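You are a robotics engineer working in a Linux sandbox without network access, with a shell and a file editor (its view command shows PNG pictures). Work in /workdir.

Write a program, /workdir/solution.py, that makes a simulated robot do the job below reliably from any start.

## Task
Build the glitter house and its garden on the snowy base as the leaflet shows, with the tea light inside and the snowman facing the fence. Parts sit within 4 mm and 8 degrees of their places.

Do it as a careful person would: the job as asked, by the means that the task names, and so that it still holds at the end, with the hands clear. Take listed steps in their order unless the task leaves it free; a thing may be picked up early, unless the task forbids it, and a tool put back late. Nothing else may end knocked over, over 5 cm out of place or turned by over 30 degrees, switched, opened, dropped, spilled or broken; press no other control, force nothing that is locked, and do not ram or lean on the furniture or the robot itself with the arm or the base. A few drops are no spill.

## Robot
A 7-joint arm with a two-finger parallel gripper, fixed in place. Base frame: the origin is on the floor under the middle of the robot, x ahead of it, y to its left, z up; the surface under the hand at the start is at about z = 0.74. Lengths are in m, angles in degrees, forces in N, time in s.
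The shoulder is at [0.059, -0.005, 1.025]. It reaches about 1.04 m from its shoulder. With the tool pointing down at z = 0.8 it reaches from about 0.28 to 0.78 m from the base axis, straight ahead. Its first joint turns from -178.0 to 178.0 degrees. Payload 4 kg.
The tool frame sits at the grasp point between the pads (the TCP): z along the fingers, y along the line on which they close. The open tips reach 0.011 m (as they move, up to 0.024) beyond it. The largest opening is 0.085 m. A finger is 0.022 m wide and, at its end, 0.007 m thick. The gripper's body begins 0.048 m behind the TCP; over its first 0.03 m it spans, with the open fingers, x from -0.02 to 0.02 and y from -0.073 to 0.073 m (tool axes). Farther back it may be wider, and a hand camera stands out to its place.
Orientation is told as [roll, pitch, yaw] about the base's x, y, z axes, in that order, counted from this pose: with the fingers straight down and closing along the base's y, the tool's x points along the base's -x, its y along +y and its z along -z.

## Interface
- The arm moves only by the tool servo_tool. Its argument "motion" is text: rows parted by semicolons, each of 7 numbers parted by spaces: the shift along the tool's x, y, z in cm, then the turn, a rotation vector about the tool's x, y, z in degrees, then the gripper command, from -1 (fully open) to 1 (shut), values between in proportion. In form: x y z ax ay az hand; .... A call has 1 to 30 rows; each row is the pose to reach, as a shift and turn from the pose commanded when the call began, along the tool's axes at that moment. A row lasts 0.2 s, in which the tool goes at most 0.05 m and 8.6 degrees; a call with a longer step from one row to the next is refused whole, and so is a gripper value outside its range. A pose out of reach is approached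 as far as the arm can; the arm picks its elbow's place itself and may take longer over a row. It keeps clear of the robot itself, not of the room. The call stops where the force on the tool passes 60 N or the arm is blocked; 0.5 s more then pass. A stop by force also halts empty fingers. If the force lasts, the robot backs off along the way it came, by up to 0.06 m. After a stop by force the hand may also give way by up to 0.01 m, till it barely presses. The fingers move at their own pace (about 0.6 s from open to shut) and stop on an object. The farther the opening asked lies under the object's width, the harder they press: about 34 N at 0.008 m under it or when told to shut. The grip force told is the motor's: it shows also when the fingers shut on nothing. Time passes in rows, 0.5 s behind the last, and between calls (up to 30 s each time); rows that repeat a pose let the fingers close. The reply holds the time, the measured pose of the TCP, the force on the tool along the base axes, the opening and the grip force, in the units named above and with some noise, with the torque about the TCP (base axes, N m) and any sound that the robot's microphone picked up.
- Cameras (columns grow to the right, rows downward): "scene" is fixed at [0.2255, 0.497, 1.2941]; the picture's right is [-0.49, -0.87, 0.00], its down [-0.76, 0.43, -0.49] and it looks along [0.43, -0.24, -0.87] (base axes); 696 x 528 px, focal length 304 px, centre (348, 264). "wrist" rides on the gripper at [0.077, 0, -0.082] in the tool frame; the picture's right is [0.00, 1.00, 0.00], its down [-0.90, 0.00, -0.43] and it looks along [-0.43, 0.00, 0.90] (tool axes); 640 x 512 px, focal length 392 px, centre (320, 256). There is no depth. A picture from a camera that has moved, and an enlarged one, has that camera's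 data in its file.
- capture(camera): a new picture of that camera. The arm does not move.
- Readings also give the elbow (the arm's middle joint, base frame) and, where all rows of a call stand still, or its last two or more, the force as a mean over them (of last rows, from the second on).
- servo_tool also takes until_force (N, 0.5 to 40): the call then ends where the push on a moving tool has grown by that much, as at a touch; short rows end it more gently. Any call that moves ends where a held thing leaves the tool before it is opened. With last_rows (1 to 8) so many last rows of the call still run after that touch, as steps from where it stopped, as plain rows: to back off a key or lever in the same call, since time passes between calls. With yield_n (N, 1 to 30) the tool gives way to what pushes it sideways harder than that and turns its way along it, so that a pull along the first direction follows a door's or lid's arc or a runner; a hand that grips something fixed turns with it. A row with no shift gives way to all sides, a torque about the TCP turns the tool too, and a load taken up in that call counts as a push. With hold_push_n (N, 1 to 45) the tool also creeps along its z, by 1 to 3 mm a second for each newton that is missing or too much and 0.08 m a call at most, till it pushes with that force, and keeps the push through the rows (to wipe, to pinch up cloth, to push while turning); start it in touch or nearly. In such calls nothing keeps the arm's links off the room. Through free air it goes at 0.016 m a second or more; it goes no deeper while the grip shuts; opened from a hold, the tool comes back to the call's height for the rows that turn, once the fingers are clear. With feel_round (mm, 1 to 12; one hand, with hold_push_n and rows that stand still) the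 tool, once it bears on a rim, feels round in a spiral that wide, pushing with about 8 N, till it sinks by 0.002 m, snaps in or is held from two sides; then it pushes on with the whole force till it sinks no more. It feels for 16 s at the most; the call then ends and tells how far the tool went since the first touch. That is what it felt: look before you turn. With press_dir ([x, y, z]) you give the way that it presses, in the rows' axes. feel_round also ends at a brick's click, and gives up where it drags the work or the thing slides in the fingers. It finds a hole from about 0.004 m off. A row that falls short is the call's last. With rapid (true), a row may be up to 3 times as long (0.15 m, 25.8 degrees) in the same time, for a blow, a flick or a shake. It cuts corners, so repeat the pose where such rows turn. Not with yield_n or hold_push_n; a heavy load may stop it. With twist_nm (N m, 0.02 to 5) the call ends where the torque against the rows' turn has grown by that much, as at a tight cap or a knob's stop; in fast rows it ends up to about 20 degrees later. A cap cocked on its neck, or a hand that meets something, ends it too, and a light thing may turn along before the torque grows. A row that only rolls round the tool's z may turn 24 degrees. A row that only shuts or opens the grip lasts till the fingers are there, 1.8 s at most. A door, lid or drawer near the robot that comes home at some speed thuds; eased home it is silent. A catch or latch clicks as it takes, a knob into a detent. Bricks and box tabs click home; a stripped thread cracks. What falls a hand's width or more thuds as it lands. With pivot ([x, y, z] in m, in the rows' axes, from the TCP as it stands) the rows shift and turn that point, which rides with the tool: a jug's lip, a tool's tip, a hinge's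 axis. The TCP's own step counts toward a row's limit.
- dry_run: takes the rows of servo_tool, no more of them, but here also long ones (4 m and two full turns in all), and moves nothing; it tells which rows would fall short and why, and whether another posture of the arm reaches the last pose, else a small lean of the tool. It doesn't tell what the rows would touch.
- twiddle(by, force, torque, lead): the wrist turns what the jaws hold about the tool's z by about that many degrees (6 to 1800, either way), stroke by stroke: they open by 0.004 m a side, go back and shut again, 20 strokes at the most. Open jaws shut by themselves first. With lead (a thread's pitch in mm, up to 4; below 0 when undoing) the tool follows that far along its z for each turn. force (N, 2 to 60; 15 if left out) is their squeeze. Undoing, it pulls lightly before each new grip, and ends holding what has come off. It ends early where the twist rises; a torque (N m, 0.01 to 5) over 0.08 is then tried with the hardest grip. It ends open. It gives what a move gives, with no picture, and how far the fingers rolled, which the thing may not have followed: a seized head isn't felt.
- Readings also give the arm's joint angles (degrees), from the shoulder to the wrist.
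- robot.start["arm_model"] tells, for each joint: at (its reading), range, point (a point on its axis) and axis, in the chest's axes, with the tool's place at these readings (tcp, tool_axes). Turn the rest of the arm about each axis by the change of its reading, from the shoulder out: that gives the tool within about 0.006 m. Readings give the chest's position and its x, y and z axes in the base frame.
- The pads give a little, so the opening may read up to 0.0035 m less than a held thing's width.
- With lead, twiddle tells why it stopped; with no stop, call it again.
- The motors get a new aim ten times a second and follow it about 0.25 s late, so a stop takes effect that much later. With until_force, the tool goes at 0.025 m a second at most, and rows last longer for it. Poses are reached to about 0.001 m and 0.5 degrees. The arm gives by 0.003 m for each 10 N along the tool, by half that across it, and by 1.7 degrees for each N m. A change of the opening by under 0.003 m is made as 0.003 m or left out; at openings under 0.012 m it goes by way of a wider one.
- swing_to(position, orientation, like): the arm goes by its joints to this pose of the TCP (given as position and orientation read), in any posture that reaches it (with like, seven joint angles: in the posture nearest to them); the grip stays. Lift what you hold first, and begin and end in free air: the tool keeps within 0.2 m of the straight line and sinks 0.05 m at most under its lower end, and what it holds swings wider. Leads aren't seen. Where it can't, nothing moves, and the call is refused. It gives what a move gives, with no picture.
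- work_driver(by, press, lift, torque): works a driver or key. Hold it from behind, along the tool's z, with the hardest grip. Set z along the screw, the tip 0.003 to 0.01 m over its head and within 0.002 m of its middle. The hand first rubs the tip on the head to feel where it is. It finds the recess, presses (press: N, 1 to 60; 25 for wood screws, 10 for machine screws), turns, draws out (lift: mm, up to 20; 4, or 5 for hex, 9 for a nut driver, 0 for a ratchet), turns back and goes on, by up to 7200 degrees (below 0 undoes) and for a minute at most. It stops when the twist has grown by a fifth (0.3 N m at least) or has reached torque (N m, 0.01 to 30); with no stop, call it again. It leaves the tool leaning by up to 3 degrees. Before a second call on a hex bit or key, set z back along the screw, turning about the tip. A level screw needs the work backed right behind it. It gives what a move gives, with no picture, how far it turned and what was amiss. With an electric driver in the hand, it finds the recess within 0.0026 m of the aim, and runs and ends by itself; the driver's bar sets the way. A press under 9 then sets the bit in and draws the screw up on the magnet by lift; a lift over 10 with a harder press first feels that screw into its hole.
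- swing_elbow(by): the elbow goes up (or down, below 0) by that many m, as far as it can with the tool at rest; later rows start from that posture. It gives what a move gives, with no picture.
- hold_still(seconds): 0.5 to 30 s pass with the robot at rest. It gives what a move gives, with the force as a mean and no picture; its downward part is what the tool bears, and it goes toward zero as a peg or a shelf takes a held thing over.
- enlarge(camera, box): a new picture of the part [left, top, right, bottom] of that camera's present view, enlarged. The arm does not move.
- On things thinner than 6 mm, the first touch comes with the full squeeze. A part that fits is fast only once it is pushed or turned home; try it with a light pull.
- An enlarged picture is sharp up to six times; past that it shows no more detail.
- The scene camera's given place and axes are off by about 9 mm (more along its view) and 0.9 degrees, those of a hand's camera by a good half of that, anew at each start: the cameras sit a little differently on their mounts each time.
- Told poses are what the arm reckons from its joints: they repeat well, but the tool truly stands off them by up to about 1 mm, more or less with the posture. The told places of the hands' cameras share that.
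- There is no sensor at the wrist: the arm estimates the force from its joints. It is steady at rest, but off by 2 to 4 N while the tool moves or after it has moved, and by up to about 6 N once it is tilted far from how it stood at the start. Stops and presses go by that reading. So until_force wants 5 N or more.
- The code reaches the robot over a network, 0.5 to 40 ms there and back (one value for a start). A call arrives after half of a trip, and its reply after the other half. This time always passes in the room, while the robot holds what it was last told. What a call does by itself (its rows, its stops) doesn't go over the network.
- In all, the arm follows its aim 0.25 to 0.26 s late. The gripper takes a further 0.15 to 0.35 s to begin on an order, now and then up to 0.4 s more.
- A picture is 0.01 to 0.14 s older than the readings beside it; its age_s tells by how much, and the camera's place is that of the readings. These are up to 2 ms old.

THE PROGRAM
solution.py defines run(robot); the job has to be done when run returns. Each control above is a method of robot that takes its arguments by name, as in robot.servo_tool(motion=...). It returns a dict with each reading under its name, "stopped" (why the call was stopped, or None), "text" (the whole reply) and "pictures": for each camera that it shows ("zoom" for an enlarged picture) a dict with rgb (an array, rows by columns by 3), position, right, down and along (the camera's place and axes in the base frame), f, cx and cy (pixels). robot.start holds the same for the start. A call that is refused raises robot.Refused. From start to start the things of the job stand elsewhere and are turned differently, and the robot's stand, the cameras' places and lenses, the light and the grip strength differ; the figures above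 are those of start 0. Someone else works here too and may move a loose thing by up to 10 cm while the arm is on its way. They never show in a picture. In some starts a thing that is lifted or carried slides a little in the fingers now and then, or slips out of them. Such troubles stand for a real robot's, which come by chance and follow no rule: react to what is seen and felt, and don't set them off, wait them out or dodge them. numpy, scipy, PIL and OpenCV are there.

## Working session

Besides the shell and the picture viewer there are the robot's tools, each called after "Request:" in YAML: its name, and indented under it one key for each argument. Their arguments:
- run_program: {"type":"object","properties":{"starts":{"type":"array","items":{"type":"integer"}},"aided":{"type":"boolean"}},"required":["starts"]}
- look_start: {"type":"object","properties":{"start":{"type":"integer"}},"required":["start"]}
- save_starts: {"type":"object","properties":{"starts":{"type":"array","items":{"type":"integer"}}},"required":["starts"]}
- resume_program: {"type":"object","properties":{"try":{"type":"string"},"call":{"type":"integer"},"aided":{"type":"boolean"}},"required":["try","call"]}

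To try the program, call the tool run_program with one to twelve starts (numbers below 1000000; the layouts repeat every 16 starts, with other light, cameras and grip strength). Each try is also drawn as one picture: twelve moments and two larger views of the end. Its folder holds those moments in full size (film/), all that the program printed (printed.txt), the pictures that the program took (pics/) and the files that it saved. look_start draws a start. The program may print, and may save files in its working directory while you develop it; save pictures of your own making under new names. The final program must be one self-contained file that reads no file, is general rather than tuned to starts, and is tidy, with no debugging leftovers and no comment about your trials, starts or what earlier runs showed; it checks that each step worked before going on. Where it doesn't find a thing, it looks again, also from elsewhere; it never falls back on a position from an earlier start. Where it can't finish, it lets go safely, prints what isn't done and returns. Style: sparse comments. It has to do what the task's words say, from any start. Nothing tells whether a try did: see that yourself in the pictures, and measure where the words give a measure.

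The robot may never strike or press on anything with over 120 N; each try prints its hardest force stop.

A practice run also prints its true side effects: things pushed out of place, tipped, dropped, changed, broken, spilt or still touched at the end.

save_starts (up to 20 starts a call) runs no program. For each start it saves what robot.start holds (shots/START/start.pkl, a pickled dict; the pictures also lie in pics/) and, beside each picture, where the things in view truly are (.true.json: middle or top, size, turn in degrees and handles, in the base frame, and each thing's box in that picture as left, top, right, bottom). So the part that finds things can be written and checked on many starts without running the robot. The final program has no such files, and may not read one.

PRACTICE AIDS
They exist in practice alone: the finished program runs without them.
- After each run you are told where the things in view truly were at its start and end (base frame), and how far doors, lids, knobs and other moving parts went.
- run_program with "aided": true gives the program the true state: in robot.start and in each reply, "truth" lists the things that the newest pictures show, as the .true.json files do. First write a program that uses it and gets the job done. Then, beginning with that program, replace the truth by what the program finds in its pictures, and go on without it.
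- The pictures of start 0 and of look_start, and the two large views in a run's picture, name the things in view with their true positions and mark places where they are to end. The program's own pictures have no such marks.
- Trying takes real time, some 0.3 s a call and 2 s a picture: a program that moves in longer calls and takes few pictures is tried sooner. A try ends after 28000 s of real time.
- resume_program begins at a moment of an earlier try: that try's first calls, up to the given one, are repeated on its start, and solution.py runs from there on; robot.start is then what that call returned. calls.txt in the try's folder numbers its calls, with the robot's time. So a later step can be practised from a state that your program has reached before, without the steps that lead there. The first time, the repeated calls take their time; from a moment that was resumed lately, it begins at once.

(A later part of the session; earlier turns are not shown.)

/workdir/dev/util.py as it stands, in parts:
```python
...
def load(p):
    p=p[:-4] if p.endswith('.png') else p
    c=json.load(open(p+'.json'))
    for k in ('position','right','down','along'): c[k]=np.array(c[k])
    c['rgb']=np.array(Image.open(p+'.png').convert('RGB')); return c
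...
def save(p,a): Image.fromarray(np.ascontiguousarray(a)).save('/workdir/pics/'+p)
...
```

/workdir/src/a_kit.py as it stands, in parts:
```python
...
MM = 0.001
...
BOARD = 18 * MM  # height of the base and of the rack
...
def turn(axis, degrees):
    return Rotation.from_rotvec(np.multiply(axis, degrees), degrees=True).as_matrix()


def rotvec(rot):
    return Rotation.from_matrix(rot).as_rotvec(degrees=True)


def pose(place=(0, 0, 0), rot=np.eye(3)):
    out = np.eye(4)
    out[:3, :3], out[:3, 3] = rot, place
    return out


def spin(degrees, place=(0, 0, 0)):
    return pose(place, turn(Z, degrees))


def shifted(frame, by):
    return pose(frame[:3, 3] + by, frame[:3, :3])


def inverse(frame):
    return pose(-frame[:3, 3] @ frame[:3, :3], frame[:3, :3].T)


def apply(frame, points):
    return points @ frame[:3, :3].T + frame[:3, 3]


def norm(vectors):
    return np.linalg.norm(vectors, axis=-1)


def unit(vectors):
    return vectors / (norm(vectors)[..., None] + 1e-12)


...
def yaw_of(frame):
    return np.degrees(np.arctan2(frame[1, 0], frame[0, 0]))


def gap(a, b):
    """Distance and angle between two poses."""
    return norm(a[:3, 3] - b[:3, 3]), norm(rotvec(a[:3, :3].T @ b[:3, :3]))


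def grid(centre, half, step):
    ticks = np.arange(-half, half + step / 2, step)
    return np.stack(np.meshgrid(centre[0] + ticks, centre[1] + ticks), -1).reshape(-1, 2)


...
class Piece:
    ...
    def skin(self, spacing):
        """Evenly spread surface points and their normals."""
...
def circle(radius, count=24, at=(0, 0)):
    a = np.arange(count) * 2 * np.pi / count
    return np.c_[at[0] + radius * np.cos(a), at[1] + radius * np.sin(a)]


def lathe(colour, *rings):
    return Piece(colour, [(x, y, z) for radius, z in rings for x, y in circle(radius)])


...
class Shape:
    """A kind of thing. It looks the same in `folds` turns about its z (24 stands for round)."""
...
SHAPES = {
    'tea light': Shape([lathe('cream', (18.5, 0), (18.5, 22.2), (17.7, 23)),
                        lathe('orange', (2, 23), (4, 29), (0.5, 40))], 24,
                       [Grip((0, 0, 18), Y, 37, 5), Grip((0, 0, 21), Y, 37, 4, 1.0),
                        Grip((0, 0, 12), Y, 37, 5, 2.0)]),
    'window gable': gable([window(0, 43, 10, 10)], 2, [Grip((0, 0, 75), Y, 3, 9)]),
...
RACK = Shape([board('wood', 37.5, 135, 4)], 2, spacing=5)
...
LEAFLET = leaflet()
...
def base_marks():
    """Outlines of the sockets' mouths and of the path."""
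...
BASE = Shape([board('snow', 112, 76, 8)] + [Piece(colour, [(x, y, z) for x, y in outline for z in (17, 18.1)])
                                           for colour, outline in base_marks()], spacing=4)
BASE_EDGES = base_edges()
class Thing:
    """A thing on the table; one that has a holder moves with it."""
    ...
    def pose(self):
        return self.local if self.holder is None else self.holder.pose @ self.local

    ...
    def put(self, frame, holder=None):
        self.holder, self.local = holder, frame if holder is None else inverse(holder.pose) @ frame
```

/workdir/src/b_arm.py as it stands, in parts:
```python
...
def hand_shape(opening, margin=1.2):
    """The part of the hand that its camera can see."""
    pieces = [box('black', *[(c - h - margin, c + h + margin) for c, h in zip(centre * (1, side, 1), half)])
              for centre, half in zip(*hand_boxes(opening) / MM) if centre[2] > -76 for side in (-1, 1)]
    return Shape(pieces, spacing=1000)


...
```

View /workdir/pics/a.png

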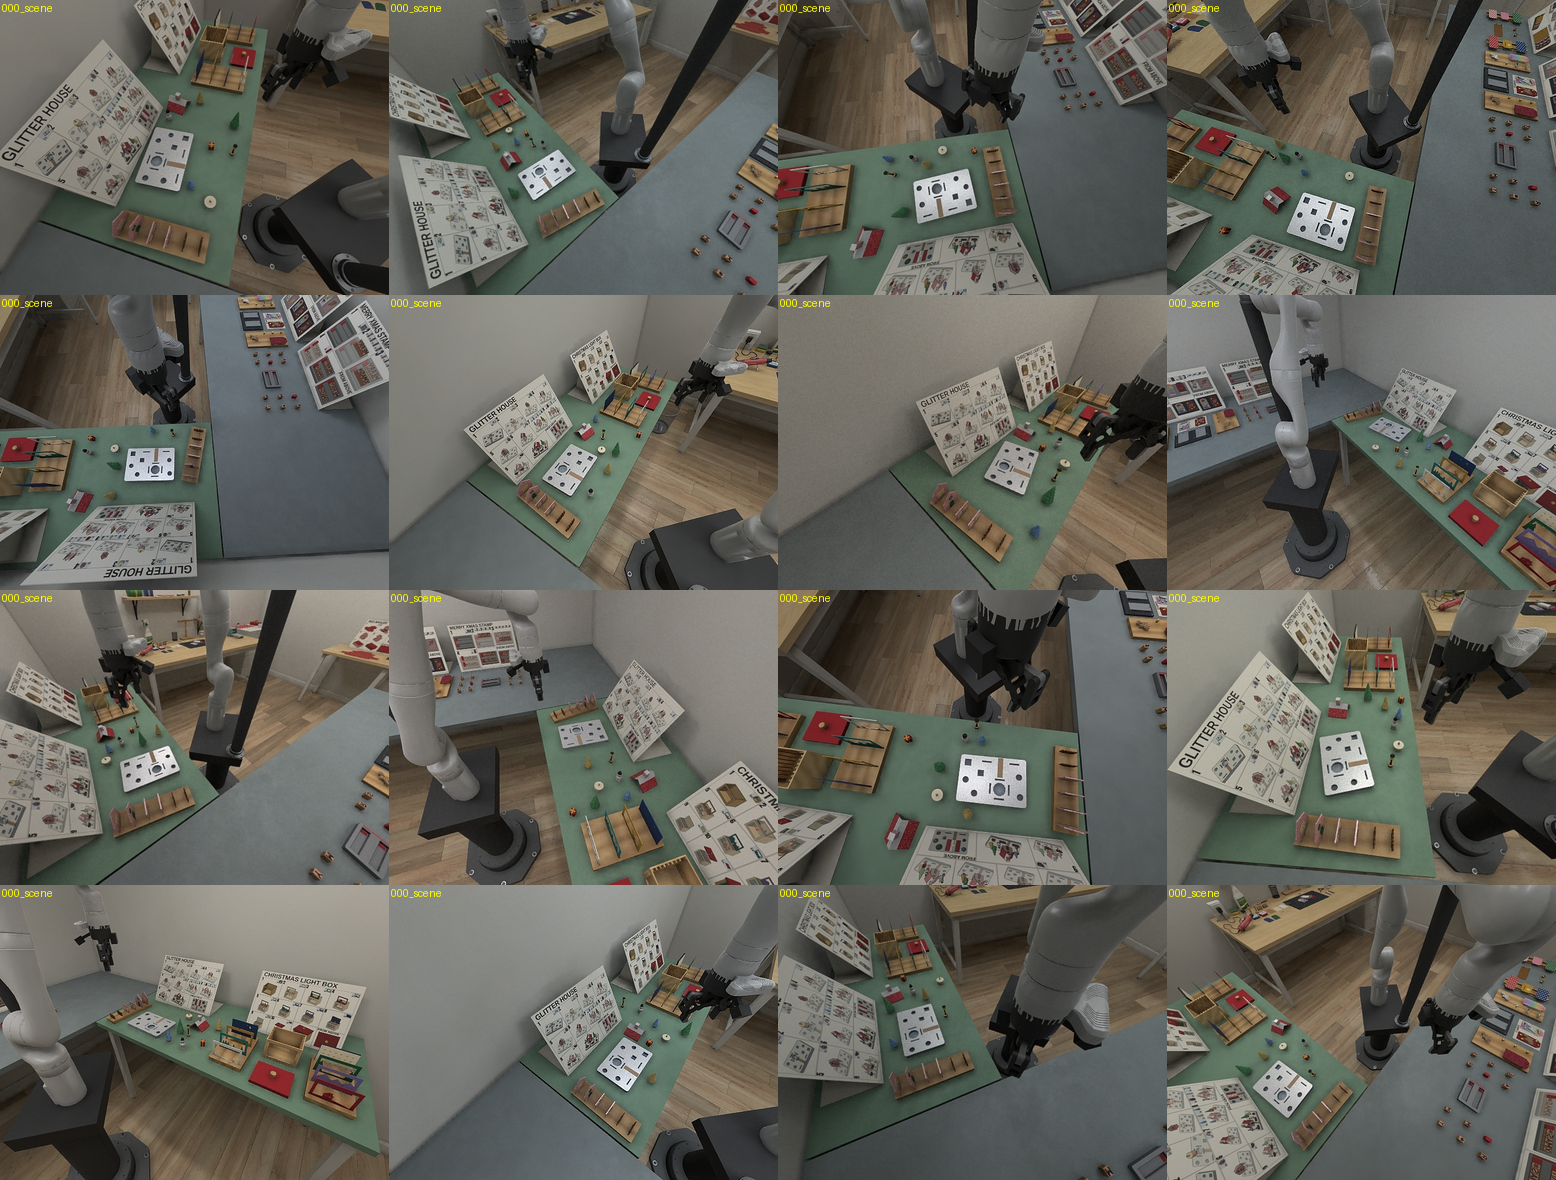

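```bash
cd /workdir; cat > src/c_eyes.py <<'E'


# ---------------------------------------------------------------- pictures

def cast(eye, rays, things):
    """What each ray meets first: its distance, the thing's index (-1 for none) and its colour."""
    depth, owner = np.full(len(rays), np.inf), np.full(len(rays), -1)
    colour = np.full(len(rays), 'table', 'U12')
    for k, thing in enumerate(things):
        frame = thing.pose
        start, along = apply(inverse(frame), eye), rays @ frame[:3, :3]
        near = np.flatnonzero(norm(np.cross(along, thing.shape.middle - start)) < thing.shape.radius)
        for piece in thing.shape.pieces if len(near) else ():
            some = near[norm(np.cross(along[near], piece.centre - start)) < piece.radius]
            rate = along[some] @ piece.planes[:, :3].T + 1e-12
            reach = -(piece.planes[:, :3] @ start + piece.planes[:, 3]) / rate
            enter = np.where(rate < 0, reach, 0).max(1)
            hit = (enter < np.where(rate > 0, reach, np.inf).min(1)) & (enter < depth[some])
            depth[some[hit]], owner[some[hit]], colour[some[hit]] = enter[hit], k, piece.colour
    return depth, owner, colour


class Camera:
    """What is learnt about a camera: how it sits on its mount, and its colour balance."""

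    def __init__(self):
        self.mount, self.gain = np.eye(4), np.ones(3, np.float32)


class View:
    def __init__(self, picture, camera, tool=None, opening=None):
        self.camera, self.tool, self.opening = camera, tool, opening
        self.rgb = np.asarray(picture['rgb'], np.float32)
        self.f, self.centre = picture['f'], np.array([picture['cx'], picture['cy']]) - 0.5
        axes = np.c_[picture['right'], picture['down'], picture['along']]
        self.told = pose(picture['position'], Rotation.from_matrix(axes).as_matrix())
        self.refresh()

    def refresh(self):
        self.frame = self.told @ self.camera.mount
        self.eye = self.frame[:3, 3]
        self.free = np.ones(self.rgb.shape[:2], np.float32)
        if self.tool is not None:
            self.free = self.without([Thing('hand', hand_shape(self.opening), self.tool)])
        self.maps = {}

    def without(self, things, margin=0):
        """The mask of the pixels that neither the hand nor these things cover."""
        free = self.free.copy()
        for thing in things:
            for piece in thing.shape.pieces:
                corners = apply(thing.pose, piece.corners)
                corners = corners[(corners - self.eye) @ self.frame[:3, 2] > 0.01]
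                if len(corners) > 2:
                    cv2.fillConvexPoly(free, cv2.convexHull(self.project(corners).round().astype(np.int32)), 0)
        return cv2.erode(free, np.ones((2 * margin + 1,) * 2))

    def project(self, points):
        local = (points - self.eye) @ self.frame[:3, :3]
        return self.centre + self.f * local[..., :2] / np.maximum(local[..., 2:], 1e-3)

    def rays(self, pixels):
        return unit(np.c_[(pixels - self.centre) / self.f, np.ones(len(pixels))]) @ self.frame[:3, :3].T

    def on_level(self, pixels, z):
        rays = self.rays(pixels)
        return self.eye + rays * (z - self.eye[2]) / np.minimum(rays[:, 2:], -1e-6)

    def whiteness(self):
        rgb = self.rgb * self.camera.gain
        return np.minimum(rgb[..., 2], 1.05 * rgb[..., 0])


def sample(image, pixels):
    """The image at the given pixels; 0 outside it."""
    flat = pixels.reshape(-1, 2).astype(np.float32)
    rows = np.resize(flat, (len(flat) // 2048 + 1, 2048, 2)) if len(flat) > 2048 else np.r_[flat, flat[:0]][None]
    values = cv2.remap(image, rows, None, cv2.INTER_LINEAR) if len(flat) else image[:1, :0]
    return values.reshape(-1, *image.shape[2:])[:len(flat)].reshape(pixels.shape[:-1] + image.shape[2:])


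# ---------------------------------------------------------------- the base

def spot_base(view, level, around, half):
    """Likely poses of the base in a picture, best first, each with its likeness."""
    cell, size = 2.5 * MM, 61
    places = grid(around, half, cell)
    side = round(len(places) ** 0.5)
    pixels = view.project(np.c_[places, np.full(len(places), level + BOARD)])
    plan, seen = (sample(image, pixels).reshape(side, side) for image in (view.whiteness(), view.free))
    plan = np.log(np.where(seen > 0.99, plan, np.median(plan[seen > 0.99])) + 20)
    flat = np.c_[grid((0, 0), size * cell, cell), np.zeros((2 * size + 1) ** 2)]
    best, yaws = np.zeros(plan.shape), np.zeros(plan.shape)
    snow = np.zeros((2 * size + 1,) * 2, np.float32)
    snow.flat[:] = (abs(flat[:, 0]) < 0.112) & (abs(flat[:, 1]) < 0.076)
    inside = cv2.dilate(snow, np.ones((11, 11)))
    for _, outline in base_marks():
        cv2.fillConvexPoly(snow, (16 * (outline * MM / cell + size)).astype(np.int32), 0.2, cv2.LINE_8, 4)
    snow = cv2.GaussianBlur(snow, None, 1)
    plan = cv2.copyMakeBorder(plan, size, size, size, size, cv2.BORDER_CONSTANT, value=float(np.median(plan)))
    for yaw in range(0, 360, 5):
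        warp = cv2.getRotationMatrix2D((size, size), -yaw, 1)
        pattern, mask = (cv2.warpAffine(image, warp, snow.shape) for image in (snow, inside))
        pattern = (pattern - np.average(pattern, weights=mask)) * mask
        mean, square = (cv2.matchTemplate(image, mask / mask.sum(), cv2.TM_CCORR) for image in (plan, plan ** 2))
        match = cv2.matchTemplate(plan, pattern, cv2.TM_CCORR)
        match /= np.sqrt((square - mean ** 2 + 0.01) * (pattern ** 2).sum() * mask.sum())
        best, yaws = np.maximum(best, match), np.where(match > best, yaw, yaws)
    peaks = np.flatnonzero(best == ndimage.maximum_filter(best, 41))
    return [(spin(yaws.flat[k], (*places[k], level)), best.flat[k]) for k in peaks[np.argsort(-best.flat[peaks])[:3]]]


def snow_borders(view, frame, reach, others):
    """Where the snow ends, near each of the base's edge points; also which of them are in sight."""
    points, normals = apply(frame, BASE_EDGES[0]), BASE_EDGES[1] @ frame[:3, :3].T
    out, aside = np.linspace(-reach, reach, 41), np.linspace(-1.3 * MM, 1.3 * MM, 5)
    pixels = view.project(points[:, None, None] + out[:, None, None] * normals[:, None, None]
                          + aside[:, None] * np.cross(normals, Z)[:, None, None])
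    in_sight = sample(view.without(others, 2), pixels).min((1, 2)) > 0.99
    profile = sample(view.whiteness(), pixels).mean(2)
    level = np.percentile(profile[:, :16], 60, axis=1) + 1e-3
    white = np.clip((profile / level[:, None] - 0.62) / 0.36, 0, 1)
    last = np.cumsum(white - 0.5, 1).argmax(1)
    found = in_sight & (last > 2) & (last < 38)
    if found.any():
        found &= level > 0.5 * np.median(level[found])
    before, after = (white[np.arange(len(last)), np.minimum(last + k, 40)] for k in (0, 1))
    offset = out[last] + np.clip((before - 0.5) / np.maximum(before - after, 1e-3), 0, 1) * reach / 20
    return view.project(points + offset[:, None] * normals), found, in_sight


def fit_base(views, frame, reaches, others=(), calibrate=False, stiff=0.02):
    """Fits the base's pose, and the hand camera's mount if asked; returns it with the share of edges that agree."""
    camera, start = views[0].camera, frame
    rim = (abs(BASE_EDGES[0][:, :2]) > (0.11, 0.0755)).any(1)
    scales = np.array([MM, MM, 0.3] + [MM, MM, MM, MM, 0.2, 0.2, 0.2] * calibrate)

    def unpack(x):
        x = x * scales
        moved = start @ spin(x[2], (x[0], x[1], x[3] if calibrate else 0))
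        return moved, pose(x[4:7], turn(x[7:], 1)) if calibrate else camera.mount

    def misses(x):
        moved, mount = unpack(x)
        out = []
        for view, (pixels, found, _) in zip(views, borders):
            view.frame = view.told @ mount
            view.eye = view.frame[:3, 3]
            places = apply(inverse(moved), view.on_level(pixels[found], moved[2, 3] + BOARD))
            out.append(((places - BASE_EDGES[0][found]) * BASE_EDGES[1][found]).sum(1) / MM)
        return np.concatenate(out + [stiff * x])

    x = np.zeros(len(scales))
    if calibrate:
        x[4:] = np.r_[camera.mount[:3, 3], rotvec(camera.mount[:3, :3])] / scales[4:]
    for reach in reaches:
        borders = [snow_borders(view, frame, reach * MM, others) for view in views]
        for _, found, _ in borders:
            found &= rim | (reach <= 5)
        x = least_squares(misses, x, loss='cauchy', f_scale=reach / 10, diff_step=None).x
        agree = (abs(misses(x)[:-len(x)]) < 0.6).sum()
        frame, camera.mount = unpack(x)
    return frame, agree / max(sum(in_sight.sum() for _, _, in_sight in borders), 25)
E
cat > dev/build.sh <<'E'
#!/bin/sh
cd /workdir; cat src/*.py > build/sol.py
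E
mkdir -p build; chmod +x dev/build.sh; dev/build.sh
cat > dev/v1.py <<'E'
import sys,time,pickle,json; sys.path.insert(0,'/workdir/build')
from sol import *
for s in range(16):
    st=pickle.load(open(f'/workdir/shots/{s}/start.pkl','rb'))
    tr=[t for t in json.load(open(f'/workdir/shots/{s}/pics/000_scene.true.json'))['things'] if t['name']=='snowy base'][0]
    v=View(st['pictures']['scene'],Camera()); t=time.time()
    c=spot_base(v,.74,(0.2,0),0.8)
    print(s,[(round(norm(p[:2,3]-tr['centre'][:2])*1000),round((yaw_of(p)-tr['yaw']+180)%360-180),round(float(q),2)) for p,q in c],round(time.time()-t,1))
E
python3 dev/v1.py
```

```text
0 [(15, 1, 0.83), (1164, -44, 0.46), (516, 91, 0.41)] 1.2
1 [(15, 1, 0.85), (900, 16, 0.41), (501, 171, 0.41)] 1.1
2 [(1, 0, 0.89), (834, 75, 0.44), (1088, 75, 0.43)] 1.0
3 [(7, -2, 0.8), (519, 43, 0.42), (1246, 88, 0.41)] 1.0
4 [(9, 2, 0.83), (834, 97, 0.39), (1034, 7, 0.38)] 1.0
5 [(5, -1, 0.78), (506, 94, 0.41), (488, 94, 0.41)] 1.2
6 [(4, 1, 0.79), (429, -104, 0.39), (494, 121, 0.38)] 1.1
7 [(18, 0, 0.86), (803, 165, 0.47), (978, -25, 0.44)] 1.1
8 [(13, -1, 0.83), (1087, -36, 0.45), (654, 44, 0.43)] 1.1
9 [(8, 2, 0.78), (635, -63, 0.42), (757, 117, 0.4)] 1.1
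10 [(11, -2, 0.82), (432, 133, 0.41), (589, 48, 0.4)] 1.1
11 [(7, -1, 0.81), (1230, -16, 0.48), (1168, -61, 0.47)] 1.2
12 [(14, 2, 0.81), (311, 2, 0.4), (469, 167, 0.38)] 1.2
13 [(8, 2, 0.81), (924, 87, 0.39), (293, -178, 0.39)] 1.1
14 [(17, 0, 0.84), (1204, -180, 0.48), (434, 90, 0.47)] 1.2
15 [(14, -2, 0.81), (1211, 83, 0.5), (462, 83, 0.44)] 1.2
```

```bash
cd /workdir; cat > dev/lg.py <<'E'
import sys,time,pickle,json,os; sys.path.insert(0,'/workdir/build')
from sol import *
from PIL import Image
NAMES={'battery tea light':'tea light','picket fence':'fence','snowman figure':'snowman','model lamp post':'lamp post','tiny present':'present','red roof':'roof'}
def true_pose(t,shape):
    p=spin(t['yaw'],t['centre']); p[:3,3]-=p[:3,:3]@shape.middle; p[2,3]=t['foot_top_z'][0]; return p
def load(s,cal=True):
    log,T=pickle.load(open(f'/workdir/runs/008_start{s}/log.pkl','rb'))
    cam=Camera(); V=[View(l[1],cam,l[2],l[3]) for l in log]; tags=[l[0] for l in log]
    b=T['snowy base'][0]; B=spin(b['yaw'],(*b['centre'][:2],.74))
    f=f'/workdir/dev/cal{s}.pkl'
    if cal and os.path.exists(f): B,cam.mount=pickle.load(open(f,'rb'))
    else:
        t=time.time(); B0=B
        c=spot_base(V[0],.74,B[:2,3]+.03,.1); B=c[0][0]; print('spot',c[0][1],gap(B,B0))
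        B,q=fit_base(V[:1],B,(8,6,4)); print(q)
        use=[v for v,t in zip(V,tags) if t in('first','survey','calib')]
        B,q=fit_base(use,B,(9,8,6,4,3,2,2),calibrate=True)
        print(s,B[:3,3].round(4),round(yaw_of(B),2),b['centre'],b['yaw'],(cam.mount[:3,3]*1000).round(2),rotvec(cam.mount[:3,:3]).round(2),round(q,2),round(time.time()-t,1))
        pickle.dump((B,cam.mount),open(f,'wb'))
    for v in V: v.refresh()
    things=[]
    for n,l in T.items():
        m=NAMES.get(n,n)
        for t in l:
            if m in SHAPES: things.append(Thing(m,SHAPES[m],true_pose(t,SHAPES[m])))
            if m=='wall stand': things.append(Thing('rack',RACK,true_pose(t,RACK)))
    things.append(Thing('base',BASE,B))
    return V,tags,things,T
def show(name,im): Image.fromarray(np.clip(im,0,255).astype(np.uint8)).save('/workdir/pics/'+name)
if __name__=='__main__':
    for s in (3,5,9,10): V,tags,things,T=load(s,False)
    for n,l in T.items(): print(n,l[0]['centre'],l[0]['size'],l[0]['yaw'],l[0].get('foot_top_z'))
E
python3 dev/lg.py
```

```text
spot 0.5352553725242615 (np.float64(0.0025000000000000577), np.float64(2.0000000000000187))
0.40601503759398494
3 [0.5182 0.3957 0.74  ] -42.81 [0.518, 0.397, 0.749] -43.0 [-3.9  -0.39  7.53] [0.38 0.52 0.38] 0.85 1.5
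spot 0.5346481204032898 (np.float64(0.00353553390593278), np.float64(1.0000000000000255))
0.3176691729323308
5 [0.4784 0.4668 0.7399] -44.19 [0.479, 0.466, 0.749] -44.0 [1.24 1.88 9.89] [ 0.29  0.52 -0.28] 0.94 1.4
spot 0.5873240232467651 (np.float64(0.012747548783982038), np.float64(3.0000000000000084))
0.7368421052631579
9 [0.5838 0.1624 0.741 ] -1.99 [0.585, 0.162, 0.749] -2.0 [-8.7  -3.07 -3.59] [-0.24 -0.39 -0.56] 0.89 1.4
spot 0.5593616962432861 (np.float64(0.0125000000000001), np.float64(2.0000000000000187))
0.4849624060150376
10 [0.334  0.5127 0.7403] -43.1 [0.334, 0.512, 0.749] -43.0 [ 0.08 -5.94  0.98] [ 0.77 -0.57 -0.01] 0.85 1.4
snowy base [0.334, 0.512, 0.749] [0.224, 0.152, 0.018] -43.0 [0.74, 0.758]
picket fence [0.071, 0.598, 0.765] [0.049, 0.003, 0.036] -48.0 [0.747, 0.783]
low wall [0.139, 0.659, 0.774] [0.055, 0.003, 0.055] -48.0 [0.747, 0.802]
door gable [0.208, 0.721, 0.792] [0.064, 0.006, 0.091] -48.0 [0.747, 0.838]
window gable [0.242, 0.751, 0.792] [0.064, 0.003, 0.091] -48.0 [0.747, 0.838]
battery tea light [0.505, 0.442, 0.76] [0.037, 0.037, 0.04] -121.0 [0.74, 0.78]
green tree [0.45, 0.37, 0.785] [0.036, 0.036, 0.091] -168.0 [0.74, 0.831]
gold tree [0.461, 0.545, 0.777] [0.03, 0.03, 0.074] -136.0 [0.74, 0.814]
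blue tree [0.275, 0.383, 0.77] [0.027, 0.027, 0.061] 150.0 [0.74, 0.801]
snowman figure [0.32, 0.343, 0.77] [0.025, 0.025, 0.061] 108.0 [0.74, 0.801]
model lamp post [0.256, 0.327, 0.775] [0.018, 0.018, 0.07] -47.0 [0.74, 0.81]
tiny present [0.486, 0.214, 0.754] [0.02, 0.02, 0.028] -110.0 [0.74, 0.768]
red roof [0.653, 0.46, 0.774] [0.084, 0.078, 0.068] 124.0 [0.74, 0.808]
wall stand [0.156, 0.674, 0.749] [0.075, 0.27, 0.018] -48.0 [0.74, 0.758]
glitter house leaflet [0.495, 0.707, 0.873] [0.42, 0.193, 0.265] -42.0 [0.74, 1.005]
teal forest panel [0.615, 0.148, 0.793] [0.124, 0.002, 0.092] -45.0 [0.747, 0.839]
white snowman panel [0.568, 0.102, 0.793] [0.124, 0.002, 0.092] -45.0 [0.747, 0.839]
blue sky panel [0.708, 0.242, 0.793] [0.124, 0.002, 0.092] -45.0 [0.747, 0.839]
```

```bash
cd /workdir; cat > dev/v2.py <<'E'
from lg import *
import collections
np.set_printoptions(precision=2,suppress=True,linewidth=200)
S=collections.defaultdict(list)
for s in (3,5,9,10):
    V,tags,things,T=load(s)
    G=[]
    for v,tag in zip(V,tags):
        uv=np.stack(np.meshgrid(np.arange(640),np.arange(512)),-1).reshape(-1,2).astype(float)
        d,o,c=cast(v.eye,v.rays(uv),things)
        rgb=cv2.GaussianBlur(v.rgb,None,.7).reshape(-1,3)
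        g=(rgb[:,1]>1.12*rgb[:,0])&(rgb[:,1]>1.06*rgb[:,2])&(o<0)&(v.free.ravel()>0)
        G.append(np.median(rgb[g],0))
        for k in set(o):
            for col in set(c[o==k]):
                m=((o==k)&(c==col)&(v.free.ravel()>0)) if k>=0 else g
                m=cv2.erode(m.reshape(512,640).astype(np.uint8),np.ones((5,5) if col not in('orange',) else (3,3))).ravel()>0
                if m.sum(): S[(things[k].name if k>=0 else '-',col,s)].append(rgb[m][::1+m.sum()//1500])
    G=np.array(G); print(s,'table',np.median(G,0),G[:,1].round())
pickle.dump({k:np.vstack(v) for k,v in S.items()},open('/workdir/dev/col.pkl','wb'))
E
cd dev; time python3 v2.py; cat > v3.py <<'E'
import pickle,numpy as np
np.set_printoptions(precision=2,suppress=True,linewidth=200)
S=pickle.load(open('/workdir/dev/col.pkl','rb'))
def feat(x):
    l=np.log(x+6); return np.c_[l[:,0]-l[:,1],l[:,2]-l[:,1],l.mean(1)]
for n,c in sorted({k[:2] for k in S}):
    F=[];M=[]
    for s in (3,5,9,10):
        if (n,c,s) in S:
            f=feat(S[n,c,s]*np.array([80,110,85])/np.median(S['-','table',s],0)); F.append(f); M.append(np.median(f,0))
    F=np.vstack(F); p=np.percentile(F,[5,50,95],axis=0)
    print(f'{n:13s}{c:11s}',len(F),'a',p[:,0],'b',p[:,1],'l',p[:,2],'sd',np.std(M,0))
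E
python3 v3.py
```

```text
3 table [ 87.73 106.83  89.25] [114. 105. 110. 102. 101. 108.  90.  97. 111. 108.  98.  85. 108. 121. 106. 100. 109. 109.  95. 108.]
5 table [ 88.13 112.69  99.  ] [117. 122. 130. 124. 115. 124. 103. 120. 108. 101. 108.  95. 122. 110. 108. 108. 107. 104. 130. 117.]
9 table [ 90.08 113.83  97.2 ] [114. 129. 120. 107. 111. 117. 116. 107. 114. 107. 114. 102. 116. 106. 119. 112. 119. 108. 114. 105.]
10 table [79.28 98.1  80.76] [ 94.  93. 101. 102. 100. 114.  92. 103.  90.  99.  89.  93.  87.  97.  84. 102. 102. 102. 106.  88.]
-            table       119281 a [-0.32 -0.3  -0.28] b [-0.26 -0.24 -0.23] l [4.28 4.57 4.74] sd [0. 0. 0.]
base         hole        66629 a [-0.22 -0.18 -0.16] b [-0.04 -0.03  0.02] l [3.65 4.28 4.77] sd [0.   0.   0.02]
base         path        38652 a [0.05 0.06 0.07] b [-0.3  -0.29 -0.28] l [4.5  4.67 4.83] sd [0.   0.   0.03]
base         snow        85935 a [-0.19 -0.11 -0.1 ] b [-0.11 -0.09 -0.08] l [4.4  5.07 5.33] sd [0.   0.   0.03]
blue tree    blue        22729 a [-0.51 -0.4  -0.32] b [0.08 0.14 0.24] l [4.11 4.37 4.59] sd [0.01 0.01 0.02]
blue tree    trunk       228 a [-0.16 -0.04  0.  ] b [-0.52 -0.45 -0.32] l [3.37 3.53 3.76] sd [0.01 0.05 0.07]
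door gable   dark green  7909 a [-0.74 -0.57  0.17] b [-0.53 -0.44 -0.14] l [3.17 3.48 4.37] sd [0.12 0.03 0.09]
door gable   pink        25183 a [0.09 0.2  0.28] b [-0.23 -0.15 -0.08] l [3.99 4.39 4.74] sd [0.01 0.01 0.03]
fence        brown       24962 a [0.25 0.34 0.48] b [-0.73 -0.56 -0.45] l [2.89 3.46 3.96] sd [0.01 0.02 0.11]
gold tree    gold        37682 a [-0.04  0.01  0.07] b [-0.72 -0.55 -0.46] l [4.12 4.37 4.6 ] sd [0.01 0.01 0.05]
gold tree    trunk       463 a [-0.12 -0.01  0.04] b [-0.58 -0.5  -0.4 ] l [3.16 3.32 3.5 ] sd [0.03 0.02 0.02]
green tree   green       45479 a [-0.77 -0.62 -0.51] b [-0.58 -0.48 -0.41] l [3.69 4.01 4.28] sd [0.02 0.01 0.01]
green tree   trunk       41 a [-0.15 -0.07  0.03] b [-0.55 -0.5  -0.41] l [2.99 3.21 3.31] sd [0.03 0.02 0.06]
lamp post    black       13679 a [-0.21 -0.12 -0.03] b [-0.26 -0.08 -0.04] l [2.86 3.45 3.68] sd [0.01 0.01 0.05]
lamp post    wood        7701 a [-0.09  0.05  0.1 ] b [-0.52 -0.42 -0.36] l [3.58 4.1  4.71] sd [0.01 0.02 0.11]
lamp post    yellow      2661 a [-0.02  0.03  0.06] b [-1.12 -1.05 -0.79] l [4.1  4.21 4.39] sd [0.02 0.03 0.05]
low wall     pink        40357 a [0.07 0.2  0.29] b [-0.27 -0.17 -0.07] l [3.93 4.35 4.96] sd [0.01 0.01 0.05]
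low wall     yellow      7934 a [0.   0.08 0.15] b [-1.06 -0.57 -0.29] l [3.85 4.21 4.52] sd [0.01 0.06 0.08]
present      red         8637 a [0.51 1.   1.11] b [-0.33 -0.05  0.03] l [3.06 3.53 4.15] sd [0.02 0.02 0.12]
present      yellow      1147 a [0.08 0.14 0.21] b [-0.94 -0.86 -0.75] l [3.66 4.5  4.68] sd [0.01 0.01 0.06]
rack         wood        56491 a [0.03 0.1  0.14] b [-0.48 -0.41 -0.36] l [4.   4.42 4.72] sd [0.   0.01 0.02]
roof         pink        9813 a [0.05 0.13 0.2 ] b [-0.14 -0.1  -0.06] l [4.2  4.4  4.63] sd [0.01 0.01 0.03]
roof         red         47873 a [0.57 0.75 0.92] b [-0.11 -0.03  0.  ] l [3.77 4.17 4.52] sd [0.02 0.   0.12]
roof         snow        32313 a [-0.14 -0.11 -0.1 ] b [-0.13 -0.1  -0.09] l [4.6  4.91 5.17] sd [0.   0.   0.12]
snowman      black       12946 a [-0.17 -0.1  -0.05] b [-0.13 -0.05  0.  ] l [2.74 3.4  3.68] sd [0.01 0.01 0.07]
snowman      grey        5026 a [-0.19 -0.15 -0.11] b [-0.22 -0.18 -0.15] l [3.93 4.26 4.52] sd [0.01 0.01 0.07]
snowman      orange      144 a [-0.09  0.16  0.5 ] b [-0.64 -0.25 -0.12] l [3.83 4.42 4.73] sd [0.13 0.05 0.12]
snowman      red         181 a [-0.1   0.19  0.89] b [-0.17 -0.09 -0.05] l [3.11 3.95 4.69] sd [0.14 0.02 0.22]
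snowman      snow        12822 a [-0.19 -0.14 -0.1 ] b [-0.17 -0.13 -0.1 ] l [4.33 4.6  4.85] sd [0.   0.   0.04]
tea light    cream       46093 a [-0.2  -0.07 -0.06] b [-0.31 -0.22 -0.21] l [4.03 5.01 5.2 ] sd [0.   0.   0.03]
tea light    orange      3005 a [0.06 0.24 0.27] b [-1.11 -0.88 -0.37] l [4.14 4.36 4.69] sd [0.01 0.03 0.03]
window gable pink        24021 a [0.07 0.2  0.29] b [-0.24 -0.14 -0.09] l [3.96 4.31 4.52] sd [0.01 0.01 0.03]
window gable yellow      4977 a [-0.03  0.06  0.12] b [-1.07 -0.58 -0.18] l [3.98 4.23 4.51] sd [0.01 0.05 0.05]
real	0m34.341s
user	0m59.442s
sys	0m1.282s
```

```bash
cd /workdir
cat > src/d_match.py <<'E'


# ---------------------------------------------------------------- matching models to pictures

TABLE_RGB = np.array([80, 110, 85], np.float32)
# Log of red over green, of blue over green and of brightness, with the table at TABLE_RGB; then the spreads.
TINTS = {name: np.float32(values).reshape(2, 3) for name, values in {
    'table': (-.30, -.24, 4.45, .025, .025, .35), 'snow': (-.125, -.105, 4.9, .03, .03, .35),
    'hole': (-.19, -.02, 4.2, .03, .03, .4), 'path': (.06, -.29, 4.65, .03, .03, .3),
    'paper': (-.11, -.20, 4.7, .03, .035, .35), 'cream': (-.07, -.22, 5.0, .03, .03, .25),
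    'shade': (-.16, -.28, 4.3, .05, .04, .35), 'grey': (-.15, -.17, 4.3, .035, .04, .3),
    'black': (-.12, -.07, 3.2, .06, .07, .35), 'pink': (.18, -.15, 4.38, .07, .06, .35),
    'red': (.85, -.05, 3.9, .18, .08, .45), 'orange': (.28, -.7, 4.35, .14, .22, .3),
    'yellow': (.08, -.82, 4.3, .07, .2, .3), 'gold': (.01, -.58, 4.35, .04, .08, .25),
    'wood': (.07, -.42, 4.3, .05, .045, .4), 'brown': (.35, -.57, 3.45, .08, .09, .4),
    'trunk': (.02, -.48, 3.45, .09, .07, .35), 'green': (-.63, -.49, 3.95, .08, .06, .3),
    'dark green': (-.58, -.44, 3.45, .1, .07, .3), 'blue': (-.41, .15, 4.3, .07, .06, .3)}.items()}


def tint(rgb):
    return np.log(rgb + 6) @ np.float32([[1, 0, 1 / 3], [-1, -1, 1 / 3], [0, 1, 1 / 3]])


def likeness(tints, mean, spread):
    return 1 / (1 + (np.square((tints - mean) / spread).sum(-1) / 9) ** 2)


def colour_map(view, colour):
    if not view.maps:
        view.maps['tints'] = tint(cv2.GaussianBlur(view.rgb, None, 0.7) * view.camera.gain)
    if colour not in view.maps:
        view.maps[colour] = likeness(view.maps['tints'], *TINTS[colour])
    return view.maps[colour]


def balance(views):
    """Sets the camera's gains by the green of the table."""
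    rgb = np.vstack([cv2.blur(view.rgb, (5, 5))[::4, ::4].reshape(-1, 3) for view in views])
    green = (rgb[:, 1] > 1.1 * rgb[:, 0]) & (rgb[:, 1] > 1.03 * rgb[:, 2]) & (rgb[:, 1] > 40)
    if green.any():
        views[0].camera.gain = TABLE_RGB / np.median(rgb[green], axis=0)


def outline(view, thing, others):
    """Visible border points of a thing's pieces: places on it, outward normals in the picture, colours."""
    points, normals, colours = [np.zeros((0, 3))], [np.zeros((0, 2))], []
    for piece in thing.shape.pieces:
        corners = apply(thing.pose, piece.corners)
        if ((corners - view.eye) @ view.frame[:3, 2]).min() < 0.02:
            continue
        pixels = view.project(corners)
        ring = cv2.convexHull(pixels.astype(np.float32), returnPoints=False)[:, 0]
        sides = pixels[np.roll(ring, -1)] - pixels[ring]
        ends = np.cumsum(norm(sides))
        at = np.arange(1, ends[-1], max(2.5, ends[-1] / 300))
        k = np.searchsorted(ends, at)
        back = ((ends[k] - at) / norm(sides[k]))[:, None]
        points.append(piece.corners[ring[k]] * back + piece.corners[np.roll(ring, -1)[k]] * (1 - back))
        normals.append(unit(sides[k, ::-1] * (1, -1)))
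        colours += [piece.colour] * len(at)
    points, normals, colours = np.vstack(points), np.vstack(normals), np.array(colours, 'U12')
    places = apply(thing.pose, points)
    pixels = view.project(places)
    keep = (abs(pixels - view.centre) < view.centre - 5).all(1)
    points, normals, colours, places, pixels = (a[keep] for a in (points, normals, colours, places, pixels))
    scene = [thing] + [other for other in others if other is not thing] + view.hand
    _, owner, inside = cast(view.eye, view.rays(pixels - 1.5 * normals), scene)
    depth, _, outside = cast(view.eye, view.rays(pixels + 1.5 * normals), scene)
    clear = cast(view.eye, view.rays(pixels), scene)[0] > norm(places - view.eye) - 1.5 * MM
    keep = clear & (owner == 0) & (inside == colours) & (outside != colours) & (depth > norm(places - view.eye) - 4 * MM)
    return points[keep], normals[keep], colours[keep]


def find_borders(view, pixels, normals, colours, reach):
    """How far along each normal the given colour really ends, and how sure that is."""
    steps = np.arange(-reach - 4, reach + 5)
    aside = np.array([-1, 0, 1])[:, None] * normals[:, None, None, ::-1] * (1, -1)
    line = sample(view.rgb, pixels[:, None, None] + steps[:, None, None] * normals[:, None, None] + aside)
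    line = line.mean(2) * view.camera.gain
    pairs = (line[:, 1:] + line[:, :-1]) / 2
    inner, outer = pairs[:, 1:-6], pairs[:, 6:-1]
    mean, spread = np.array([TINTS[colour] for colour in colours]).transpose(1, 0, 2)[:, :, None]
    contrast = norm((tint(inner) - tint(outer)) / (0.12, 0.12, 0.45))
    sure = likeness(tint(inner), mean, 1.3 * spread) * contrast ** 2 / (1 + contrast ** 2)
    sure *= 1 - 0.7 * likeness(tint(outer), mean, spread)
    best = (sure * (1 + 0.05 * contrast) * (1 - 0.4 * (steps[4:-4] / reach) ** 2)).argmax(1)
    rows = np.arange(len(best))
    way = inner[rows, best] - outer[rows, best]
    weighed = way - 0.7 * way.mean(1, keepdims=True)
    near = line[rows[:, None], best[:, None] + np.arange(2, 7)] - outer[rows, best, None]
    share = np.clip((near * weighed[:, None]).sum(2) / ((way * weighed).sum(1, keepdims=True) + 1e-6), 0, 1)
    return steps[best + 4] + share.sum(1) - 2.5, sure[rows, best]


def fit(thing, views, others, play, reaches, about=None):
    """Moves the thing onto its borders in the pictures; returns the share of them that agree.

    `play` is how far it may be off along and about the axes of `about`, in mm and degrees.
    """
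    start, about = thing.pose, pose(thing.middle) if about is None else about
    play, x = np.r_[play, 0.5], np.zeros(7)

    def placed(x):
        return about @ pose(x[:3] * play[:3] * MM, turn(x[3:6] * play[3:6], 1)) @ inverse(about) @ start

    for reach in reaches:
        slopes, misses, weights, scales = [], [], [], []
        for view in views:
            points, normals, colours = outline(view, thing, others)
            if len(points) < 8:
                continue
            pixel = np.median(norm(apply(thing.pose, points) - view.eye)) / view.f / MM
            pixels = view.project(apply(thing.pose, points))
            offsets, sure = find_borders(view, pixels, normals, colours, int(max(reach / pixel, 3)))
            moved = [view.project(apply(placed(x + 0.01 * e), points)) for e in np.eye(7)[:6]]
            slopes.append(np.c_[(100 * (moved - pixels) * normals).sum(2).T, np.full(len(sure), play[6])])
            misses.append(offsets - x[6] * play[6])
            weights.append(sure * 25 / (len(sure) + 50) / (0.4 ** 2 + (0.25 / pixel) ** 2))
            scales.append(np.c_[np.full(len(sure), max(reach / pixel / 3, 0.8)), sure, np.full(len(sure), pixel)])
        if not slopes:
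            return 0.0
        slopes, misses, weights, (scale, sure, pixel) = np.vstack(slopes), np.hstack(misses), np.hstack(weights), np.vstack(scales).T
        change = np.zeros(7)
        for widen in (3, 2, 1, 1, 1):
            w = weights / (1 + ((misses - slopes @ change) / (widen * scale)) ** 2)
            change = np.linalg.solve(slopes.T * w @ slopes + np.eye(7), slopes.T * w @ misses - x)
        x += change
        thing.put(placed(x), thing.holder)
    return np.mean((sure > 0.25) & (abs(misses - slopes @ change) < 0.9 + 0.4 / pixel))


def agreement(thing, views, others):
    """The share of the thing's visible surface that has the colours it should."""
    scene, shape, total, count = [other for other in others if other is not thing], thing.shape, 0, 0
    places, normals = apply(thing.pose, shape.skin), shape.normals @ thing.pose[:3, :3].T
    for view in views:
        pixels, rays = view.project(places), unit(places - view.eye)
        facing = -(rays * normals).sum(1) * (abs(pixels - view.centre) < view.centre).all(1)
        front = np.flatnonzero(facing > 0.1)
        depth = cast(view.eye, rays[front], [thing] + scene + view.hand)[0]
        front = front[depth > norm(places[front] - view.eye) - 0.5 * MM]
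        for colour in set(shape.colours[front]):
            some = front[shape.colours[front] == colour]
            total += facing[some] @ sample(colour_map(view, colour), pixels[some])
        count += facing[front].sum()
    return total / (count + 3)


def hunt(shape, views, masks, places, attitudes, count):
    """The likeliest poses of a shape, with its middle over one of `places` and in one of `attitudes`."""
    colours, numbers = np.unique(shape.colours, return_counts=True)
    chosen = np.concatenate([np.flatnonzero(shape.colours == colour)[::max(1, int((n * len(shape.skin)) ** 0.5 / 60))]
                             for colour, n in zip(colours, numbers)])
    maps = []
    for view, mask in zip(views, masks):
        wide = min(shape.radius, 0.05) * 0.6 * view.f / max(view.eye[2] - places[0, 2], 0.1)
        maps.append({})
        for colour in colours:
            image = colour_map(view, colour) * mask
            around = cv2.blur(image, (int(3 * wide) | 1,) * 2) / (cv2.blur(mask, (int(3 * wide) | 1,) * 2) + 0.01)
            maps[-1][colour] = cv2.blur(image - 0.8 * around * mask - 0.1 * mask, (3, 3))

    def scores(attitude, places):
        points, normals = apply(attitude, shape.skin[chosen]), shape.normals[chosen] @ attitude[:3, :3].T
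        total = np.zeros(len(places))
        for view, images in zip(views, maps):
            rays = unit(places + apply(attitude, shape.middle) - view.eye)
            near = np.flatnonzero(rays @ view.frame[:3, 2] > 0.5)
            for colour, image in images.items():
                some = shape.colours[chosen] == colour
                facing = np.maximum(-rays[near] @ normals[some].T, 0)
                total[near] += (sample(image, view.project(places[near, None] + points[some])) * facing).sum(1)
        return total

    rough = np.max([scores(attitude, places) for attitude in attitudes[::len(attitudes) // 4 + 1]], axis=0)
    places = places[np.argsort(-rough)[:1500]]
    table = np.array([scores(attitude, places) for attitude in attitudes])
    found = []
    while len(found) < count and table.max() > 0:
        k, at = np.unravel_index(table.argmax(), table.shape)
        found.append(shifted(attitudes[k], places[at]))
        alike = np.array([gap(attitudes[k], attitude)[1] < 40 for attitude in attitudes])
        table[np.ix_(alike, norm(places - places[at]) < shape.radius / 2)] = 0
        table[:, norm(places - places[at]) < shape.radius / 2] *= 0.8
    return found


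def attitudes(shape, fallen=False):
    """The ways in which a shape can rest on a level top, with its middle over the origin."""
    rests, yaws = [np.eye(3)], np.arange(0, 360 / shape.folds, 15 if shape.radius < 0.1 else 4)
    if fallen:
        rests, yaws = shape.rests(), np.arange(0, 360, 15)
    rots = [turn(Z, yaw) @ rest for rest in rests for yaw in yaws]
    return [pose((*-(rot @ shape.middle)[:2], -(shape.corners @ rot[2]).min()), rot) for rot in rots]
E
python3 - <<'E'
import re
p='/workdir/src/c_eyes.py'; s=open(p).read()
s=s.replace("""        self.free = np.ones(self.rgb.shape[:2], np.float32)
        if self.tool is not None:
            self.free = self.without([Thing('hand', hand_shape(self.opening), self.tool)])
""","""        self.free = np.ones(self.rgb.shape[:2], np.float32)
        self.free = self.without(self.hand)
""").replace("""        self.camera, self.tool, self.opening = camera, tool, opening
""","""        self.camera, self.hand = camera, [] if tool is None else [Thing('hand', hand_shape(opening), tool)]
""")
open(p,'w').write(s)
p='/workdir/src/a_kit.py'; s=open(p).read()
s=s.replace("""Shape([lathe('cream', (18.5, 0), (18.5, 22.2), (17.7, 23)),
""","""Shape([lathe('shade', (18.5, 0), (18.5, 22.4)), lathe('cream', (18.4, 22.4), (18, 23)),
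""")
open(p,'w').write(s)
E
dev/build.sh; cat > dev/v4.py <<'E'
from lg import *
np.set_printoptions(precision=1,suppress=True,linewidth=200)
def draw(v,things,img=None,sc=1):
    im=cv2.resize(np.clip(v.rgb*1.3,0,255).astype(np.uint8),None,fx=sc,fy=sc,interpolation=cv2.INTER_CUBIC) if img is None else img
    for t in things:
        p,n,c=outline(v,t,things)
        for u in v.project(apply(t.pose,p)): cv2.circle(im,tuple(((u+.5)*sc-.5).round().astype(int).tolist()),0,(255,255,0),-1)
    return im
if __name__=='__main__':
  for s in map(int,sys.argv[1:]):
    V,tags,things,T=load(s); S=[v for v,t in zip(V,tags) if t in('first','survey','calib')]
    balance(S); base=things[-1]; known=[base]; lvl=base.pose[2,3]
    masks=[v.without(known,2) for v in S]
    for n in ('leaflet','rack','roof','tea light','green tree','gold tree','blue tree','present','snowman','lamp post'):
        sh={'leaflet':LEAFLET,'rack':RACK}.get(n) or SHAPES[n]; t0=time.time()
        step=.004 if sh.radius<.05 else .008
        pl=grid(base.pose[:2,3],.6,step); pl=np.c_[pl,np.full(len(pl),lvl)]
        c=hunt(sh,S,masks,pl,attitudes(sh),4); t1=time.time(); out=[]
        for p in c:
            th=Thing(n,sh,p); big=sh.radius>.1
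            q=fit(th,S,known,(20,20,0,0,0,15),(16,12,8,5,3) if big else (6,4,3)); out.append((q,agreement(th,S,known),th))
        tr=[t for t in things if t.name==n]
        if n=='leaflet': l=T['glitter house leaflet'][0]; tr=[Thing(n,sh,true_pose(l,sh))]
        print(f'{n:11s}',' | '.join(f'{q:.2f} {a:.2f} {norm(th.pose[:3,3]-tr[0].pose[:3,3])*1000:5.1f} {(yaw_of(th.pose)-yaw_of(tr[0].pose)+180)%360-180:4.0f}' for q,a,th in out),f'{t1-t0:.1f} {time.time()-t1:.1f}')
        best=max(out,key=lambda o:o[0]*o[1])[2]; known.append(best); masks=[m*v.without([best],1) for m,v in zip(masks,S)]
    show('a.png',np.vstack([np.hstack([draw(S[2],known),draw(S[3],known)]),np.hstack([draw(S[4],known),draw(S[1],known)])]))
E
cd dev; python3 v4.py 3
```

```text
leaflet     0.64 0.77   4.1    0 | 0.46 0.74 108.8    0 | 0.03 0.33 171.9  -50 | 0.16 0.29 195.1  -70 3.4 0.7
rack        0.75 0.71  22.3  180 | 0.76 0.71  68.8  180 | 0.05 0.20  85.2  133 | 0.55 0.51 115.7  180 3.1 0.9
roof        0.95 0.87   1.3 -180 | 0.09 0.50   5.5  -37 | 0.25 0.41  35.8 -180 | 0.08 0.47  32.8  -43 2.7 0.8
tea light   0.91 0.96   1.4   80 | 0.07 0.63   9.0   81 | 0.09 0.55  14.3   71 | 0.06 0.41  19.4   88 3.2 0.4
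green tree  0.97 0.87   1.5 -112 | 0.07 0.40  23.2 -114 | 0.01 0.02 489.7 -108 | 0.29 0.14 387.6 -112 2.3 0.4
gold tree   0.98 0.87   1.5 -112 | 0.15 0.32 555.4  -95 | 0.20 0.27 573.1 -106 | 0.28 0.39  81.8 -110 2.2 0.4
blue tree   0.95 0.88   1.4 -171 | 0.77 0.87   2.5 -156 | 0.15 0.67   5.6 -175 | 0.15 0.11 437.0 -164 2.2 0.5
present     0.14 0.24 500.8  145 | 0.09 0.27 508.5  160 | 0.07 0.27 504.0  133 | 0.05 0.28 505.3 -152 7.2 0.5
snowman     0.75 0.81   1.4   90 | 0.78 0.81   1.3    0 | 0.77 0.80   1.4  176 | 0.79 0.81   1.4   86 14.8 0.6
lamp post   0.10 0.48 524.5   74 | 0.97 0.61   1.3   87 | 0.23 0.51  67.7   92 | 0.26 0.55 199.5   99 3.4 0.4
```

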